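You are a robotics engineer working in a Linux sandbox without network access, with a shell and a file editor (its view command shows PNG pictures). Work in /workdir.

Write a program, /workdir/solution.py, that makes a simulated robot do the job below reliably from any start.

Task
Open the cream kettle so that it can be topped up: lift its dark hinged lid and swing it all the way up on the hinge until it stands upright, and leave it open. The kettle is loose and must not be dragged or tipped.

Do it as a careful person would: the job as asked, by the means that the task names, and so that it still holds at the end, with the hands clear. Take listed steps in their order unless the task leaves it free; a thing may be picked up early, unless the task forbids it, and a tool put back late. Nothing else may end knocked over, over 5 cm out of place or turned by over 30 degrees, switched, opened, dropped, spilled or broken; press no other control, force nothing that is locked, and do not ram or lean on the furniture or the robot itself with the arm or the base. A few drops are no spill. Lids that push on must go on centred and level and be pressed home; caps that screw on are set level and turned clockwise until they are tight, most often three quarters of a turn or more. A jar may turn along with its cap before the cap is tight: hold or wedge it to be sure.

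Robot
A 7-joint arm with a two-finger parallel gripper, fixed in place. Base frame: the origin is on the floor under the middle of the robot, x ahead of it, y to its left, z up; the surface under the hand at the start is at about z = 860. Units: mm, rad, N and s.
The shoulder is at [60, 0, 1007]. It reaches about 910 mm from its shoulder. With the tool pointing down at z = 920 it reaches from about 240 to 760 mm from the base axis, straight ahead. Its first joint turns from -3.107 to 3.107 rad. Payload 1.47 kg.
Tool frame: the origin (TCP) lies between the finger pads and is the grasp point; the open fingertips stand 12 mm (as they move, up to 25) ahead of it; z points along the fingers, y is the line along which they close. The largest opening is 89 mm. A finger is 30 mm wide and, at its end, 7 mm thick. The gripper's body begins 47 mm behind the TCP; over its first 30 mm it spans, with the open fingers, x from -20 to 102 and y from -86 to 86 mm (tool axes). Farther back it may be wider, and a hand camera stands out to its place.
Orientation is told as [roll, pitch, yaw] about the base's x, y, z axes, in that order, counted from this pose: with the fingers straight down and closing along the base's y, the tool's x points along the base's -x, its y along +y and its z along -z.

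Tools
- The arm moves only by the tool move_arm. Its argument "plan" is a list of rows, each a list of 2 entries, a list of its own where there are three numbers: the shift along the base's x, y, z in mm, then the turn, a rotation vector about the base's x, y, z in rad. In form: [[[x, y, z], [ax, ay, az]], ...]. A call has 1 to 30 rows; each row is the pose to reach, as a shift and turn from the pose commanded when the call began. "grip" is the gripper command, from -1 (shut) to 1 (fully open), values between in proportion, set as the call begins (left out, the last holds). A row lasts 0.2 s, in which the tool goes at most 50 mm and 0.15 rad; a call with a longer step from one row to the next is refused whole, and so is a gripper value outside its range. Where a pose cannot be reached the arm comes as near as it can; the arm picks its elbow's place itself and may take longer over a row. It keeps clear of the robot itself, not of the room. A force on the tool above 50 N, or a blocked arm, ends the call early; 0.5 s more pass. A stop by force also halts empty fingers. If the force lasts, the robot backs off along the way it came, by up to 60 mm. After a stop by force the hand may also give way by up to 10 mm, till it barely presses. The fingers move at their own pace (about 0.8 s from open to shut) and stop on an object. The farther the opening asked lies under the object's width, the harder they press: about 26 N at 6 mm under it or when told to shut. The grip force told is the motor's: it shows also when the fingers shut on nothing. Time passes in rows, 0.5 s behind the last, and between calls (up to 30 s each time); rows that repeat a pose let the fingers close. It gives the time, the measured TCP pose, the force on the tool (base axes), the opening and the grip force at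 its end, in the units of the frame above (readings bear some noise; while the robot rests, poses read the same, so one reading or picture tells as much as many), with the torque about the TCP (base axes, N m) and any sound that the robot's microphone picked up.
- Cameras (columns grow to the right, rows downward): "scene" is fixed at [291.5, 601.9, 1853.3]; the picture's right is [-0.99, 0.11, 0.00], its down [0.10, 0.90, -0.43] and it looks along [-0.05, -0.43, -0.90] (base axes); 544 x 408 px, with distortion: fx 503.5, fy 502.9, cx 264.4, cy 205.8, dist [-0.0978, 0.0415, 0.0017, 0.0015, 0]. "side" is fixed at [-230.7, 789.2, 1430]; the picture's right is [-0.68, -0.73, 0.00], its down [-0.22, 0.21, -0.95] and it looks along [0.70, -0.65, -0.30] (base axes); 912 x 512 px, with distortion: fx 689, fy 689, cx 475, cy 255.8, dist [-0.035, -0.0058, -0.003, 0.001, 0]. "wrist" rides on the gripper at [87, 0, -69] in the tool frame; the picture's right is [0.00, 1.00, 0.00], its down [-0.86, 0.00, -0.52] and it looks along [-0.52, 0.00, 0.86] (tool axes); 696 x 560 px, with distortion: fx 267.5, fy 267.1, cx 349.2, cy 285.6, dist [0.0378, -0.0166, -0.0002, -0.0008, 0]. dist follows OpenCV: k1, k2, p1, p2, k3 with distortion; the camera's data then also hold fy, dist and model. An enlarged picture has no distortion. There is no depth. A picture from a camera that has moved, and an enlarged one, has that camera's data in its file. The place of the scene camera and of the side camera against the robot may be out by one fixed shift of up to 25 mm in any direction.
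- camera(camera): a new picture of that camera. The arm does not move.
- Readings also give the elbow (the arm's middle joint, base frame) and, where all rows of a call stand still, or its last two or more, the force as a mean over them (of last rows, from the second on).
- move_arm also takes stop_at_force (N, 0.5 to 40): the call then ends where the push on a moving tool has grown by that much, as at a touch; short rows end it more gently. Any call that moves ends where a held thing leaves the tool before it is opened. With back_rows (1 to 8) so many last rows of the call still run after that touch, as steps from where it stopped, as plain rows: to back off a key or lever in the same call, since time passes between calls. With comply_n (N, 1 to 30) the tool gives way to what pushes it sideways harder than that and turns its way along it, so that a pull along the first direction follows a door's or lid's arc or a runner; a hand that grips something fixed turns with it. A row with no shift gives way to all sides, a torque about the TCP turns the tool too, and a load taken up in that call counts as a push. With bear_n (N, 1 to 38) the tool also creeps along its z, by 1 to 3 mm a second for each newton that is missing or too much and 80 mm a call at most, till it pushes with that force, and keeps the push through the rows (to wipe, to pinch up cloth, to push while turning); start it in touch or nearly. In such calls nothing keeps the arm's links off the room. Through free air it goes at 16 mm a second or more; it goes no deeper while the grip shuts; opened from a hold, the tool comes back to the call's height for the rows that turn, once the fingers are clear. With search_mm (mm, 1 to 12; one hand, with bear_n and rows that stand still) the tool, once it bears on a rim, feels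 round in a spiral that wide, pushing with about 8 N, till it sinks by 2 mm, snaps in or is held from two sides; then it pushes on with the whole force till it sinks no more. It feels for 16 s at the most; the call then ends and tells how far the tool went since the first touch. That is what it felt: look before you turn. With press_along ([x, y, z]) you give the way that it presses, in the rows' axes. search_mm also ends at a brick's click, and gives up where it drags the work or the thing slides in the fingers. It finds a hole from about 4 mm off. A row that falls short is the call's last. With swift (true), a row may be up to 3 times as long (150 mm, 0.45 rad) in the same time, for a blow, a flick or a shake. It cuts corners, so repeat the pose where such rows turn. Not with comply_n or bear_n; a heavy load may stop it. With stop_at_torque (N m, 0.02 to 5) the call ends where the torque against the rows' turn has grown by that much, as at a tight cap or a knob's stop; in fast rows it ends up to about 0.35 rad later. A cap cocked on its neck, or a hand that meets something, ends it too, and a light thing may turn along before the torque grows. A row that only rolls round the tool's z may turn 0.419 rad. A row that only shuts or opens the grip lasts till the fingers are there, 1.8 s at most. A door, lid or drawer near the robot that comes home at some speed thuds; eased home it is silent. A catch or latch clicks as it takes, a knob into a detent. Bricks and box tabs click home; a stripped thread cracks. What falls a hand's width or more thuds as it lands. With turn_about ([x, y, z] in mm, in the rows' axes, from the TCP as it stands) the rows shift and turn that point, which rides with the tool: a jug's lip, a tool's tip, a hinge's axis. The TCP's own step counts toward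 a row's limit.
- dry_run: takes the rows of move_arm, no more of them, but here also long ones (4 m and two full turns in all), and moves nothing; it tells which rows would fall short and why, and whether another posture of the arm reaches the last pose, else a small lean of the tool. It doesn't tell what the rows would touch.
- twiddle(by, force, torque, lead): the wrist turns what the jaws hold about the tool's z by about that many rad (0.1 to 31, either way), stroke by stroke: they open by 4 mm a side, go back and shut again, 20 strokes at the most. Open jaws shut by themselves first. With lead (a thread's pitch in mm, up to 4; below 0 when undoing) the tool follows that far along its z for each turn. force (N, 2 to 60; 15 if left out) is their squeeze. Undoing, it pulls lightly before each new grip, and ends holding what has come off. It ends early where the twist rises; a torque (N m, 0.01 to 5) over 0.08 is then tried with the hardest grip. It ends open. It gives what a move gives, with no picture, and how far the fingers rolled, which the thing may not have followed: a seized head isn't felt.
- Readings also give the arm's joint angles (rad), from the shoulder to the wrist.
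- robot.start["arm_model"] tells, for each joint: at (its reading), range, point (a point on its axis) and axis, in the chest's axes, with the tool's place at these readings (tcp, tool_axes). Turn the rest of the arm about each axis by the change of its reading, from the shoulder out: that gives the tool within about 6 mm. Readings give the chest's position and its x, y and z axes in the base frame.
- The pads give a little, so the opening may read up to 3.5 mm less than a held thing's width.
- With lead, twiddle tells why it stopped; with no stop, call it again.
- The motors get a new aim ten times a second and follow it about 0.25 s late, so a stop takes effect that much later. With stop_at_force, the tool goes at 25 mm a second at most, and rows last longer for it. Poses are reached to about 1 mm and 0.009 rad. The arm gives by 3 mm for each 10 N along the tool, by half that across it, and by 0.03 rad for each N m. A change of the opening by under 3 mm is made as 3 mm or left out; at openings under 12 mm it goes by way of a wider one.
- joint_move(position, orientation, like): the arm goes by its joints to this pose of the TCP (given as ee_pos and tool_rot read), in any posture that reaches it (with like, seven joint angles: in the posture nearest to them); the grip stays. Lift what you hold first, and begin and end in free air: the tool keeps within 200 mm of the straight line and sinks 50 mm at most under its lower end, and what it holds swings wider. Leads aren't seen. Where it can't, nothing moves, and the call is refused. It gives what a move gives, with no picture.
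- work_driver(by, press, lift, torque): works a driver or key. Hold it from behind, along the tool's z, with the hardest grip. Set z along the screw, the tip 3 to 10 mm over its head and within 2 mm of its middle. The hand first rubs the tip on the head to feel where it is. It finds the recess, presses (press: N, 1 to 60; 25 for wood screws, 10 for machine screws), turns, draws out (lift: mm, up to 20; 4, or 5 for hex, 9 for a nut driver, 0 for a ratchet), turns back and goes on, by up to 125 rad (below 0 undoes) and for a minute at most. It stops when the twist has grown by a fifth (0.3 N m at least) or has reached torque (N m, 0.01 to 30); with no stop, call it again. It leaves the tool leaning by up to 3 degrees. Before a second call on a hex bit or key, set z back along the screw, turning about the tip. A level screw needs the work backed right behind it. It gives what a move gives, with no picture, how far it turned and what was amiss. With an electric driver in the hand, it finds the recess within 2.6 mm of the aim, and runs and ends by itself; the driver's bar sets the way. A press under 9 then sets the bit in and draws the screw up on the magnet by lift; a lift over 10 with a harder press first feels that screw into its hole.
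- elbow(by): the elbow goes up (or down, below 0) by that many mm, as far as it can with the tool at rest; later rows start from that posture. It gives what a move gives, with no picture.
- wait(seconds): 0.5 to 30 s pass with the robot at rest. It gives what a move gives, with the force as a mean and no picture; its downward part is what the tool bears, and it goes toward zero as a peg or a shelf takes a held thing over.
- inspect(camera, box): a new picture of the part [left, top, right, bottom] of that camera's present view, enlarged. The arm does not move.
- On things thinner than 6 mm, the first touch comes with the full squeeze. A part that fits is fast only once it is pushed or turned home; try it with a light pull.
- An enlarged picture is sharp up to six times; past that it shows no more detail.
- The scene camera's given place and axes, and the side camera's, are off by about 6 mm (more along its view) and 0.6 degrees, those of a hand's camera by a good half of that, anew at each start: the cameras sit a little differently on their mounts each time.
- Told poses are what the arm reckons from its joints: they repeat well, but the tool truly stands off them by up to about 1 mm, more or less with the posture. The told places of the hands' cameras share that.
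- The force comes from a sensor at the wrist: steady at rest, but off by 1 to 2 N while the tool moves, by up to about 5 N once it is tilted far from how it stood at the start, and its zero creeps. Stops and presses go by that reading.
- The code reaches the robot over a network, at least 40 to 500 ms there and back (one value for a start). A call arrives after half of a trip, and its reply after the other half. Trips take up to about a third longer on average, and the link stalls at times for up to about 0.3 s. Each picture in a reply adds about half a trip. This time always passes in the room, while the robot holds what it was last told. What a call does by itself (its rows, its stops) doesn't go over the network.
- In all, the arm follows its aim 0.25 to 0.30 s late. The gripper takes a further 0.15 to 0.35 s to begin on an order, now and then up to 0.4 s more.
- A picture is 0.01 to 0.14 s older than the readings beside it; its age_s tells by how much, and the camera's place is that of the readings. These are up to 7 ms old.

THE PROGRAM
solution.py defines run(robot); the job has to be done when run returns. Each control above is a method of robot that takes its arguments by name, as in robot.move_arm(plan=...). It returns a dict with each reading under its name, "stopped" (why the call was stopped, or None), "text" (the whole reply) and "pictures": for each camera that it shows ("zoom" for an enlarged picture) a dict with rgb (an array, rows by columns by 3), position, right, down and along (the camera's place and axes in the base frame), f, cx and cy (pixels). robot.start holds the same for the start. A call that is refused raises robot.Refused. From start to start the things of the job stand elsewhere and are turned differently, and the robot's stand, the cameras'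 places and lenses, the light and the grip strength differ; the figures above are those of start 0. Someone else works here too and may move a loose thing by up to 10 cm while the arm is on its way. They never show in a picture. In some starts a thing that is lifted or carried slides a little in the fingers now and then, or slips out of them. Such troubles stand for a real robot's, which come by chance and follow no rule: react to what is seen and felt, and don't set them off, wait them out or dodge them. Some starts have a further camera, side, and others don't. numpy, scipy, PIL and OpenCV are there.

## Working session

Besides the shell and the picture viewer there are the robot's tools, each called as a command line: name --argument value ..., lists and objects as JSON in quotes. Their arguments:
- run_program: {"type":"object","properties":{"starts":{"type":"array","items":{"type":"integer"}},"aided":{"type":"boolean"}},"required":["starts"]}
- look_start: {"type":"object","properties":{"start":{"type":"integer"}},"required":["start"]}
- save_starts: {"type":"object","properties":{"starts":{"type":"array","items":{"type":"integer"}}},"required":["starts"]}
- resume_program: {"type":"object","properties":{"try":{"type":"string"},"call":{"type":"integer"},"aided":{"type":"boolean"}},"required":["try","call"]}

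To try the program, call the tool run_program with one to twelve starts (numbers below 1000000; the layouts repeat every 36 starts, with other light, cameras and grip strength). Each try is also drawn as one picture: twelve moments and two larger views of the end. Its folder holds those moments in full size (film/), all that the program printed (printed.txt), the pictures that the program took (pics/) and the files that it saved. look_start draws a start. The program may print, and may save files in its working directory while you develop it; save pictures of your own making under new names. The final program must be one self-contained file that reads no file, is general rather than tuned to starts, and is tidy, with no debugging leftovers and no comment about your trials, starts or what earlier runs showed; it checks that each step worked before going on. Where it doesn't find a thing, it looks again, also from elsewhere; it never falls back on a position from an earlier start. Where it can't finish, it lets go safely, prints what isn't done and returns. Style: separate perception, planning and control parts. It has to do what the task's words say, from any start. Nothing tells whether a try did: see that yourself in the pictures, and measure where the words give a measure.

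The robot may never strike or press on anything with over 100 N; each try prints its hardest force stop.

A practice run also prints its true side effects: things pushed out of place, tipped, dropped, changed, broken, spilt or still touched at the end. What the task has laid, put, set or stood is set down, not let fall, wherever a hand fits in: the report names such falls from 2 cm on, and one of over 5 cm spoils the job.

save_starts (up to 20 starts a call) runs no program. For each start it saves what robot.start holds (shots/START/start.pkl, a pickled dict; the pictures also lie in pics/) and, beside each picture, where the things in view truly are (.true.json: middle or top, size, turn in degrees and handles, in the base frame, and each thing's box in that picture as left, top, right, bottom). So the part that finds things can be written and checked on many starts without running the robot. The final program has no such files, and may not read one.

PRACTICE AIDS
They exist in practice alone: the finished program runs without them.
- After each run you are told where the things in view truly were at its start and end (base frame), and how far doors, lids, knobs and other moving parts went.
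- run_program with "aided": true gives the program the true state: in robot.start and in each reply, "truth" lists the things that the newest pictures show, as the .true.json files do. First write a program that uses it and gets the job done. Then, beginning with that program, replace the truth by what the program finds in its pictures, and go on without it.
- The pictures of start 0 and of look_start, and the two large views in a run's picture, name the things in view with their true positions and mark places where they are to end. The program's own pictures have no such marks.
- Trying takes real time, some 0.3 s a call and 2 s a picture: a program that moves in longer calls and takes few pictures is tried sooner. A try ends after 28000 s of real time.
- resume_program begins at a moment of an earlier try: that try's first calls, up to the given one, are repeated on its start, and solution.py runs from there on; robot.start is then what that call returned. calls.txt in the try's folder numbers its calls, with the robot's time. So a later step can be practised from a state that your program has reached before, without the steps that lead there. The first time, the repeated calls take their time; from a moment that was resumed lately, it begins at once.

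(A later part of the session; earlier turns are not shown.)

run_program --starts '[0,1,2,3,4,5,6,7,8,9,10,11]' --aided true

```text
start 0: the program ran to its end; ended at 80 s after 50 calls; force stops 0; side effects: none; picture: runs/009_start0/film.png
truly, at the start (base frame, mm): kettle lid middle [414.0, 407.0, 1059.0], turned to -0.0 degrees (shut 0.0, open 82.0); kettle middle [433.0, 386.0, 958.0], turned -46.0 degrees
truly, at the end (base frame, mm): kettle lid middle [449.0, 371.0, 1116.0], turned to 82.0 degrees (shut 0.0, open 82.0); kettle middle [434.0, 386.0, 958.0], turned -46.0 degrees; salt drum lid middle [765.0, 432.0, 996.0], turned -57.0 degrees; kettle switch middle [381.0, 302.0, 882.0], turned to 0.0 degrees (shut 0.0, open 14.0)
truly, parts that move: kettle lid turns from 0 (shut) to 82 (open) degrees: -0 at the start, -0 to 82 on the way, 82 at the end; kettle switch turns from 0 (shut) to 14 (open) degrees: -0 at the start, -0 to -0 on the way, 0 at the end; cauldron handle turns from 0 (shut) to 207 (open) degrees: -0 at the start, -0 to -0 on the way, -0 at the end
 look wrist 410.1 408.4 859.3 yaw 133.5 lid 0.2 n182 sh0.80 d2.6
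REFUSED joint_move it found no way there; nothing moved
 look wrist 412.8 410.7 860.5 yaw 133.6 lid -0.5 n175 sh0.91 d0.7
 grasp [15. 24. 24.]
 look wrist 412.4 410.3 860.9 yaw 133.7 lid -0.5 n191 sh0.92 d0.5
 look wrist 412.6 410.4 861.6 yaw 133.6 lid -0.8 n154 sh0.88 d0.5
Starting over: stopped in row 5: the force on the tool changed by as much as was asked; the commanded pose now lies on the row's line, as far along as the tool got
 look wrist 412.4 410.5 861.3 yaw 133.6 lid 1.2 n173 sh0.95 d0.9
 look wrist 412.7 410.6 861.6 yaw 133.6 lid 1.2 n165 sh0.95 d0.7
 grasp [15. 24. 24.]
 look wrist 412.4 410.6 862.5 yaw 133.7 lid 1.1 n184 sh0.91 d0.5
 look wrist 412.3 410.3 861.3 yaw 133.6 lid 2.2 n155 sh0.90 d0.7
 look wrist 412.6 410.5 858.6 yaw 133.8 lid 83.0 n116 sh0.81 d1.0
The kettle's lid stands open.
grip:0.6,-0.1,-0.1 grip:0.5,-0.0,-0.2 8:0.5,3.0,-1.0 79:0.4,2.0,-3.4 80:0.1,-0.3,-1.1 81:0.8,-0.3,-0.9 82:0.5,0.2,-0.6 83:1.1,0.6,-0.3 84:2.9,-0.4,0.3 84:3.1,-0.4,0.3

start 1: the program ran to its end; ended at 41 s after 25 calls; force stops 0; side effects: none; picture: runs/009_start1/film.png
truly, at the start (base frame, mm): kettle lid middle [589.0, 211.0, 1059.0], turned to -0.0 degrees (shut 0.0, open 82.0); kettle middle [602.0, 186.0, 958.0], turned -60.0 degrees
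truly, at the end (base frame, mm): kettle lid middle [614.0, 167.0, 1116.0], turned to 82.0 degrees (shut 0.0, open 82.0); kettle middle [603.0, 186.0, 958.0], turned -60.0 degrees; kettle switch middle [531.0, 117.0, 882.0], turned to 0.0 degrees (shut 0.0, open 14.0)
truly, parts that move: kettle lid turns from 0 (shut) to 82 (open) degrees: -0 at the start, -0 to 82 on the way, 82 at the end; kettle switch turns from 0 (shut) to 14 (open) degrees: -0 at the start, -0 to -0 on the way, 0 at the end; cauldron handle turns from 0 (shut) to 207 (open) degrees: -0 at the start, -0 to -0 on the way, -0 at the end
 look wrist 588.8 212.2 859.2 yaw 118.0 lid -0.8 n114 sh0.96 d2.2
 look wrist 586.6 214.3 858.7 yaw 119.6 lid -0.6 n160 sh0.92 d0.7
 grasp [45. 36. 36.]
 look wrist 586.4 214.4 858.6 yaw 119.7 lid -0.3 n143 sh0.99 d0.6
 look wrist 586.5 214.0 857.6 yaw 119.5 lid 0.6 n138 sh0.97 d0.7
 look wrist 586.0 215.9 858.0 yaw 119.3 lid 83.5 n192 sh0.88 d1.0
The kettle's lid stands open.
grip:0.8,0.7,0.2 8:1.4,0.2,0.3 79:2.8,0.7,-2.6 80:3.2,0.3,-1.7 81:2.7,-0.1,-0.8 82:3.2,0.7,-1.1 83:4.5,-0.5,-1.1 82:4.4,-0.3,0.1

start 2: the program ran to its end; ended at 43 s after 26 calls; force stops 0; side effects: none; picture: runs/009_start2/film.png
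truly, at the start (base frame, mm): kettle lid middle [300.0, 394.0, 1059.0], turned to -0.0 degrees (shut 0.0, open 82.0); kettle middle [326.0, 383.0, 958.0], turned -21.0 degrees; kettle switch middle [314.0, 285.0, 882.0], turned to -0.0 degrees (shut 0.0, open 14.0)
truly, at the end (base frame, mm): kettle lid middle [347.0, 376.0, 1116.0], turned to 81.9 degrees (shut 0.0, open 82.0); kettle middle [326.0, 384.0, 958.0], turned -20.0 degrees; kettle switch middle [315.0, 285.0, 882.0], turned to 0.0 degrees (shut 0.0, open 14.0)
truly, parts that move: kettle lid turns from 0 (shut) to 82 (open) degrees: -0 at the start, -0 to 82 on the way, 81.9 at the end; kettle switch turns from 0 (shut) to 14 (open) degrees: -0 at the start, -0 to -0 on the way, 0 at the end
 look wrist 294.9 394.5 859.8 yaw 159.3 lid 0.8 n136 sh0.93 d1.6
REFUSED joint_move it found no way there; nothing moved
 look wrist 298.2 394.4 861.6 yaw 159.2 lid -1.1 n170 sh0.89 d0.6
 grasp [60. 36. 36.]
 look wrist 298.0 393.9 861.1 yaw 159.3 lid -0.6 n150 sh0.93 d0.6
 look wrist 297.9 394.1 861.3 yaw 159.2 lid -0.8 n113 sh0.81 d0.6
 look wrist 297.0 394.5 859.0 yaw 159.4 lid 84.6 n194 sh0.79 d1.1
The kettle's lid stands open.
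grip:-0.2,0.2,-0.1 8:-2.1,0.0,-0.1 79:0.7,1.5,-7.7 80:-1.0,0.6,-6.9 81:-0.6,0.7,-6.1 82:0.2,0.4,-6.5 83:2.1,0.9,-5.4 82:2.1,1.0,-4.8

start 3: the program ran to its end; ended at 76 s after 43 calls; force stops 0; side effects: none; picture: runs/009_start3/film.png
truly, at the start (base frame, mm): kettle lid middle [611.0, 370.0, 1059.0], turned to -0.0 degrees (shut 0.0, open 82.0); kettle middle [594.0, 348.0, 958.0], turned -125.0 degrees
truly, at the end (base frame, mm): kettle lid middle [582.0, 330.0, 1116.0], turned to 82.0 degrees (shut 0.0, open 82.0); kettle middle [594.0, 348.0, 958.0], turned -125.0 degrees; kettle switch middle [502.0, 384.0, 882.0], turned to 0.0 degrees (shut 0.0, open 14.0)
truly, parts that move: kettle lid turns from 0 (shut) to 82 (open) degrees: -0 at the start, -0 to 82 on the way, 82 at the end; kettle switch turns from 0 (shut) to 14 (open) degrees: -0 at the start, -0 to -0 on the way, 0 at the end; cauldron handle turns from 0 (shut) to 207 (open) degrees: -0 at the start, -0 to -0 on the way, -0 at the end; grinder head turns from 0 (shut) to 360 (open) degrees: 0 at the start, 0 to 0 on the way, 0 at the end
 look wrist 612.5 374.4 859.6 yaw 54.8 lid 0.2 n164 sh0.98 d2.1
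 look wrist 612.8 375.0 859.7 yaw 54.6 lid 0.4 n154 sh0.96 d0.6
 grasp [180.  24.   5.]
 look wrist 612.9 375.3 860.3 yaw 54.6 lid -0.1 n131 sh0.98 d0.5
 look wrist None
Starting over: the hand camera does not show the kettle
 look wrist 612.4 375.8 860.4 yaw 54.7 lid 0.6 n177 sh0.98 d0.8
 look wrist 612.8 375.1 859.7 yaw 54.6 lid 0.4 n159 sh0.97 d0.6
 grasp [180.  24.   5.]
 look wrist 612.7 375.2 860.2 yaw 54.6 lid -0.2 n130 sh0.98 d0.5
 look wrist 612.7 375.1 860.5 yaw 54.5 lid -0.2 n73 sh0.96 d0.4
 look wrist 613.3 376.3 859.7 yaw 54.7 lid 83.3 n113 sh0.92 d1.0
The kettle's lid stands open.
grip:0.2,0.5,0.6 8:1.6,1.8,-0.2 79:0.7,1.8,1.5 80:0.1,2.1,2.3 81:0.2,2.4,2.2 82:0.1,2.3,2.8 83:2.4,1.1,2.8 82:2.3,1.0,2.8

start 4: the program ran to its end; ended at 54 s after 28 calls; force stops 0; side effects: none; picture: runs/009_start4/film.png
truly, at the start (base frame, mm): kettle lid middle [387.0, 483.0, 1059.0], turned to -0.0 degrees (shut 0.0, open 82.0); kettle middle [413.0, 495.0, 958.0], turned 24.0 degrees
truly, at the end (base frame, mm): kettle lid middle [433.0, 505.0, 1116.0], turned to 82.0 degrees (shut 0.0, open 82.0); kettle middle [413.0, 495.0, 958.0], turned 24.0 degrees; kettle switch middle [474.0, 416.0, 882.0], turned to 0.0 degrees (shut 0.0, open 14.0)
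truly, parts that move: kettle lid turns from 0 (shut) to 82 (open) degrees: -0 at the start, -0 to 82 on the way, 82 at the end; kettle switch turns from 0 (shut) to 14 (open) degrees: -0 at the start, -0 to -0 on the way, 0 at the end; grinder head turns from 0 (shut) to 360 (open) degrees: 0 at the start, 0 to 0 on the way, 0 at the end
 look wrist None
 look scene 390.1 487.9 852.1 yaw 203.6 lid -0.2 n228 sh1.00 d6.2
 look wrist 382.8 481.2 860.6 yaw 204.4 lid -0.3 n144 sh0.94 d0.6
 grasp [75. 80. 80.]
 look wrist 382.3 480.8 861.5 yaw 204.2 lid -0.9 n112 sh0.93 d0.4
 look wrist 383.0 481.6 860.1 yaw 204.3 lid -0.2 n71 sh0.97 d0.9
 look wrist 381.5 482.7 859.8 yaw 203.9 lid 82.8 n208 sh0.83 d1.1
The kettle's lid stands open.
grip:0.1,-0.3,-0.2 8:-2.5,-1.0,0.5 79:1.3,0.2,-5.4 80:1.3,0.7,-4.7 81:1.1,0.8,-5.3 82:0.5,0.1,-5.2 83:1.1,0.5,-5.1 84:2.3,0.2,-5.5 85:2.3,-0.1,-5.1

start 5: the program ran to its end; ended at 44 s after 27 calls; force stops 0; side effects: none; picture: runs/009_start5/film.png
truly, at the start (base frame, mm): kettle lid middle [537.0, 491.0, 1059.0], turned to -0.0 degrees (shut 0.0, open 82.0); kettle middle [558.0, 473.0, 958.0], turned -40.0 degrees
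truly, at the end (base frame, mm): kettle lid middle [576.0, 459.0, 1116.0], turned to 82.0 degrees (shut 0.0, open 82.0); kettle middle [558.0, 473.0, 958.0], turned -40.0 degrees; salt drum lid middle [800.0, 538.0, 996.0], turned -57.0 degrees; kettle switch middle [515.0, 383.0, 882.0], turned to 0.0 degrees (shut 0.0, open 14.0); cauldron handle middle [914.0, 366.0, 993.0], turned to -0.0 degrees (shut 0.0, open 207.0); salt drum middle [800.0, 538.0, 928.0], turned -57.0 degrees
truly, parts that move: kettle lid turns from 0 (shut) to 82 (open) degrees: -0 at the start, -0 to 82 on the way, 82 at the end; kettle switch turns from 0 (shut) to 14 (open) degrees: -0 at the start, -0 to -0 on the way, 0 at the end; grinder head turns from 0 (shut) to 360 (open) degrees: 0 at the start, 0 to 0 on the way, 0 at the end; cauldron handle turns from 0 (shut) to 207 (open) degrees: -0 at the start, -0 to -0 on the way, -0 at the end
 look wrist 533.2 490.9 862.9 yaw 140.6 lid -0.5 n126 sh0.96 d2.8
 look wrist 532.8 494.0 861.6 yaw 140.5 lid -1.2 n165 sh0.91 d0.7
 grasp [75. 36. 36.]
 look wrist 533.0 493.8 860.5 yaw 140.6 lid -0.1 n165 sh0.99 d0.5
 look wrist 533.3 494.2 860.9 yaw 140.5 lid -0.0 n150 sh0.96 d0.4
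 look wrist 533.3 494.0 859.6 yaw 140.2 lid 83.1 n185 sh0.82 d1.0
The kettle's lid stands open.
grip:-0.4,0.1,-0.4 8:-1.7,-0.4,0.8 79:-0.6,0.4,-5.8 80:-0.6,0.7,-5.8 81:-1.1,0.6,-5.5 82:-1.0,0.0,-5.0 83:-0.5,0.4,-5.8 84:0.2,-1.0,-3.4 85:1.2,-0.2,-1.4 85:1.7,0.1,-2.8

start 6: the program ran to its end; ended at 46 s after 26 calls; force stops 0; side effects: none; picture: runs/009_start6/film.png
truly, at the start (base frame, mm): kettle lid middle [417.0, 386.0, 1059.0], turned to -0.0 degrees (shut 0.0, open 82.0); kettle middle [400.0, 364.0, 958.0], turned -126.0 degrees
truly, at the end (base frame, mm): kettle lid middle [388.0, 345.0, 1116.0], turned to 82.0 degrees (shut 0.0, open 82.0); kettle middle [400.0, 363.0, 958.0], turned -126.0 degrees; kettle switch middle [307.0, 399.0, 882.0], turned to 0.0 degrees (shut 0.0, open 14.0)
truly, parts that move: kettle lid turns from 0 (shut) to 82 (open) degrees: -0 at the start, -0 to 82 on the way, 82 at the end; kettle switch turns from 0 (shut) to 14 (open) degrees: -0 at the start, -0 to -0 on the way, 0 at the end
 look wrist 417.2 389.2 858.8 yaw 54.1 lid -0.2 n205 sh0.96 d1.7
 look wrist 417.0 390.2 860.1 yaw 54.3 lid -0.1 n185 sh0.78 d0.3
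 grasp [ 75. -24. -24.]
 look wrist 416.9 390.1 859.2 yaw 54.2 lid 0.3 n166 sh0.67 d0.3
 look wrist 416.7 390.3 859.2 yaw 54.2 lid 0.2 n164 sh0.67 d0.2
 look wrist 416.4 393.1 858.8 yaw 55.6 lid 81.8 n107 sh0.77 d1.0
The kettle's lid stands open.
grip:-0.4,0.4,0.1 8:0.5,0.8,-0.2 79:4.3,0.7,-0.1 80:3.4,-0.3,0.9 81:3.4,-1.4,1.4 82:3.2,-0.9,1.5 83:4.4,-0.6,2.1 84:3.1,-0.6,3.4 85:3.0,-0.5,4.3

start 7: the program ran to its end; ended at 47 s after 27 calls; force stops 0; side effects: none; picture: runs/009_start7/film.png
truly, at the start (base frame, mm): kettle lid middle [291.0, 609.0, 1059.0], turned to -0.0 degrees (shut 0.0, open 82.0); kettle middle [263.0, 606.0, 958.0], turned -172.0 degrees
truly, at the end (base frame, mm): kettle lid middle [241.0, 602.0, 1116.0], turned to 81.7 degrees (shut 0.0, open 82.0); kettle middle [263.0, 606.0, 958.0], turned -171.0 degrees; kettle switch middle [224.0, 698.0, 882.0], turned to 0.0 degrees (shut 0.0, open 14.0)
truly, parts that move: kettle lid turns from 0 (shut) to 82 (open) degrees: -0 at the start, -0 to 82 on the way, 81.7 at the end; kettle switch turns from 0 (shut) to 14 (open) degrees: -0 at the start, -0 to -0 on the way, 0 at the end
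 look wrist None
 look scene 288.9 613.6 871.5 yaw 7.9 lid -0.1 n222 sh0.96 d6.1
 look wrist 295.7 611.7 859.5 yaw 8.2 lid 0.1 n161 sh0.95 d0.7
 grasp [-75.  36.  36.]
 look wrist 295.5 611.2 860.0 yaw 8.1 lid -0.1 n154 sh0.91 d0.5
 look wrist 295.8 611.0 860.9 yaw 8.0 lid -0.7 n143 sh0.91 d0.4
 look wrist 296.3 612.6 859.3 yaw 8.8 lid 84.4 n204 sh0.91 d1.1
The kettle's lid stands open.
grip:-2.3,-1.0,0.1 8:-3.8,-1.0,-0.7 79:-1.1,-0.6,-2.8 80:-2.1,1.4,-2.7 81:-3.7,0.0,-2.6 82:-3.4,0.7,-2.5 83:-2.2,0.8,-2.5 84:-0.2,-0.2,-0.0 84:-0.7,-0.3,-1.0

start 8: the program ran to its end; ended at 53 s after 29 calls; force stops 0; side effects: none; picture: runs/009_start8/film.png
truly, at the start (base frame, mm): kettle lid middle [332.0, 565.0, 1059.0], turned to -0.0 degrees (shut 0.0, open 82.0); kettle middle [339.0, 538.0, 958.0], turned -75.0 degrees; kettle switch middle [251.0, 490.0, 882.0], turned to -0.0 degrees (shut 0.0, open 14.0)
truly, at the end (base frame, mm): kettle lid middle [345.0, 517.0, 1116.0], turned to 82.0 degrees (shut 0.0, open 82.0); kettle middle [339.0, 538.0, 958.0], turned -76.0 degrees; kettle switch middle [251.0, 491.0, 882.0], turned to 0.0 degrees (shut 0.0, open 14.0)
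truly, parts that move: kettle lid turns from 0 (shut) to 82 (open) degrees: -0 at the start, -0 to 82 on the way, 82 at the end; kettle switch turns from 0 (shut) to 14 (open) degrees: -0 at the start, -0 to -0 on the way, 0 at the end
 look wrist 373.8 578.6 841.5 yaw 90.3 lid 0.0 n104 sh0.71 d3.7
 look wrist 330.0 568.7 858.8 yaw 104.6 lid 0.0 n152 sh0.99 d0.5
Starting over: the kettle is not where it was last seen
 look wrist 329.9 568.8 858.9 yaw 104.5 lid -0.0 n152 sh0.99 d0.4
 look wrist 329.9 569.0 858.3 yaw 104.7 lid 0.4 n161 sh0.93 d0.6
 grasp [150.  24.  24.]
 look wrist 329.9 569.5 859.2 yaw 104.7 lid -0.4 n137 sh0.89 d0.5
 look wrist 329.7 569.1 859.4 yaw 104.7 lid -0.4 n97 sh0.90 d0.3
 look wrist 332.3 571.1 859.0 yaw 103.6 lid 84.3 n103 sh0.83 d1.3
The kettle's lid stands open.
grip:0.0,-0.0,0.4 8:0.9,-0.2,0.7 79:0.6,-2.4,1.5 80:1.2,-2.7,1.2 81:-0.1,-1.1,2.8 82:0.8,-1.1,2.9 83:3.0,-1.5,3.4 82:2.9,-0.4,2.4

start 9: the program ran to its end; ended at 49 s after 26 calls; force stops 0; side effects: none; picture: runs/009_start9/film.png
truly, at the start (base frame, mm): kettle lid middle [507.0, 525.0, 1059.0], turned to -0.0 degrees (shut 0.0, open 82.0); kettle middle [533.0, 513.0, 958.0], turned -23.0 degrees
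truly, at the end (base frame, mm): kettle lid middle [553.0, 505.0, 1116.0], turned to 82.0 degrees (shut 0.0, open 82.0); kettle middle [533.0, 513.0, 958.0], turned -23.0 degrees; salt drum lid middle [765.0, 432.0, 996.0], turned -57.0 degrees; salt drum middle [765.0, 432.0, 928.0], turned -57.0 degrees; kettle switch middle [517.0, 415.0, 882.0], turned to 0.0 degrees (shut 0.0, open 14.0); cauldron handle middle [879.0, 260.0, 993.0], turned to -0.0 degrees (shut 0.0, open 207.0); cauldron lid middle [934.0, 263.0, 1040.0], turned -33.0 degrees; grinder head middle [750.0, 686.0, 976.0], turned to 0.0 degrees (shut 0.0, open 360.0)
truly, parts that move: kettle lid turns from 0 (shut) to 82 (open) degrees: -0 at the start, -0 to 82 on the way, 82 at the end; kettle switch turns from 0 (shut) to 14 (open) degrees: -0 at the start, -0 to -0 on the way, 0 at the end; grinder head turns from 0 (shut) to 360 (open) degrees: 0 at the start, 0 to 0 on the way, 0 at the end; cauldron handle turns from 0 (shut) to 207 (open) degrees: -0 at the start, -0 to -0 on the way, -0 at the end
 look wrist 503.5 525.3 859.5 yaw 157.7 lid 0.3 n132 sh0.99 d4.0
 look wrist 503.2 527.0 860.2 yaw 157.1 lid -0.3 n158 sh0.96 d0.5
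 grasp [90. 48. 48.]
 look wrist 503.4 526.9 860.4 yaw 157.1 lid -0.9 n128 sh0.88 d0.5
 look wrist 503.6 527.0 860.1 yaw 157.0 lid -0.4 n95 sh0.85 d0.4
 look wrist 502.6 527.5 859.8 yaw 156.9 lid 82.8 n180 sh0.82 d1.1
The kettle's lid stands open.
grip:-0.1,0.6,0.6 8:-1.1,-0.1,3.0 79:1.8,1.6,-2.6 80:1.5,1.4,-3.9 81:1.0,0.8,-2.1 82:0.9,0.8,-1.3 83:2.9,1.5,-0.6 82:2.6,1.1,-1.5

start 10: the program ran to its end; ended at 48 s after 26 calls; force stops 0; side effects: none; picture: runs/009_start10/film.png
truly, at the start (base frame, mm): kettle lid middle [520.0, 633.0, 1059.0], turned to -0.0 degrees (shut 0.0, open 82.0); kettle middle [543.0, 618.0, 958.0], turned -32.0 degrees
truly, at the end (base frame, mm): kettle lid middle [562.0, 607.0, 1116.0], turned to 82.0 degrees (shut 0.0, open 82.0); kettle middle [543.0, 618.0, 958.0], turned -32.0 degrees; salt drum lid middle [871.0, 467.0, 996.0], turned -57.0 degrees; kettle switch middle [512.0, 523.0, 882.0], turned to 0.0 degrees (shut 0.0, open 14.0); salt drum middle [871.0, 467.0, 928.0], turned -57.0 degrees; grinder head middle [856.0, 721.0, 976.0], turned to 0.0 degrees (shut 0.0, open 360.0)
truly, parts that move: kettle lid turns from 0 (shut) to 82 (open) degrees: -0 at the start, -0 to 82 on the way, 82 at the end; kettle switch turns from 0 (shut) to 14 (open) degrees: -0 at the start, -0 to -0 on the way, 0 at the end; grinder head turns from 0 (shut) to 360 (open) degrees: 0 at the start, 0 to 0 on the way, 0 at the end
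 look wrist None
 look scene 522.5 625.3 867.5 yaw 147.7 lid 0.6 n193 sh0.93 d8.6
 look wrist 516.7 634.4 859.1 yaw 147.9 lid -0.1 n173 sh0.98 d0.6
 grasp [90. 48. 48.]
 look wrist 517.1 634.5 859.3 yaw 147.8 lid 0.0 n138 sh0.95 d0.6
 look wrist 517.1 634.5 859.8 yaw 147.9 lid -0.6 n110 sh0.97 d0.5
 look wrist 513.7 636.9 859.1 yaw 147.8 lid 82.7 n167 sh0.78 d1.3
The kettle's lid stands open.
grip:-1.1,-0.2,0.3 8:-2.9,-0.6,0.9 79:-1.4,-0.4,-0.4 80:-0.9,2.3,-1.2 81:-1.0,0.5,-0.9 82:-0.6,0.6,-0.9 83:1.3,-0.0,1.3 82:1.8,-0.0,1.1

start 11: the program ran to its end; ended at 47 s after 27 calls; force stops 0; side effects: none; picture: runs/009_start11/film.png
truly, at the start (base frame, mm): kettle lid middle [371.0, 435.0, 1059.0], turned to -0.0 degrees (shut 0.0, open 82.0); kettle middle [345.0, 424.0, 958.0], turned -156.0 degrees
truly, at the end (base frame, mm): kettle lid middle [325.0, 414.0, 1116.0], turned to 82.0 degrees (shut 0.0, open 82.0); kettle middle [344.0, 424.0, 958.0], turned -156.0 degrees; kettle switch middle [283.0, 502.0, 882.0], turned to 0.0 degrees (shut 0.0, open 14.0)
truly, parts that move: kettle lid turns from 0 (shut) to 82 (open) degrees: -0 at the start, -0 to 82 on the way, 82 at the end; kettle switch turns from 0 (shut) to 14 (open) degrees: -0 at the start, -0 to -0 on the way, 0 at the end
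 look wrist 373.4 434.3 861.2 yaw 24.2 lid -0.8 n212 sh0.95 d1.4
 look wrist 375.2 437.8 860.4 yaw 23.7 lid -1.0 n147 sh0.81 d0.5
 grasp [165.  12.  12.]
 look wrist 375.0 437.3 860.1 yaw 23.8 lid -0.0 n133 sh0.80 d0.4
 look wrist 375.2 437.6 860.1 yaw 24.1 lid 0.2 n88 sh0.66 d0.4
 look wrist 376.1 438.6 859.8 yaw 24.2 lid 83.5 n192 sh0.93 d1.0
The kettle's lid stands open.
grip:0.1,0.0,0.3 8:1.9,0.2,0.0 79:1.5,2.8,-1.1 80:1.0,0.8,-1.2 81:0.6,-0.5,1.7 82:0.3,0.3,2.6 83:0.1,0.1,1.2 84:2.0,0.5,2.5 85:2.7,1.0,2.8 85:3.1,1.0,3.1
```

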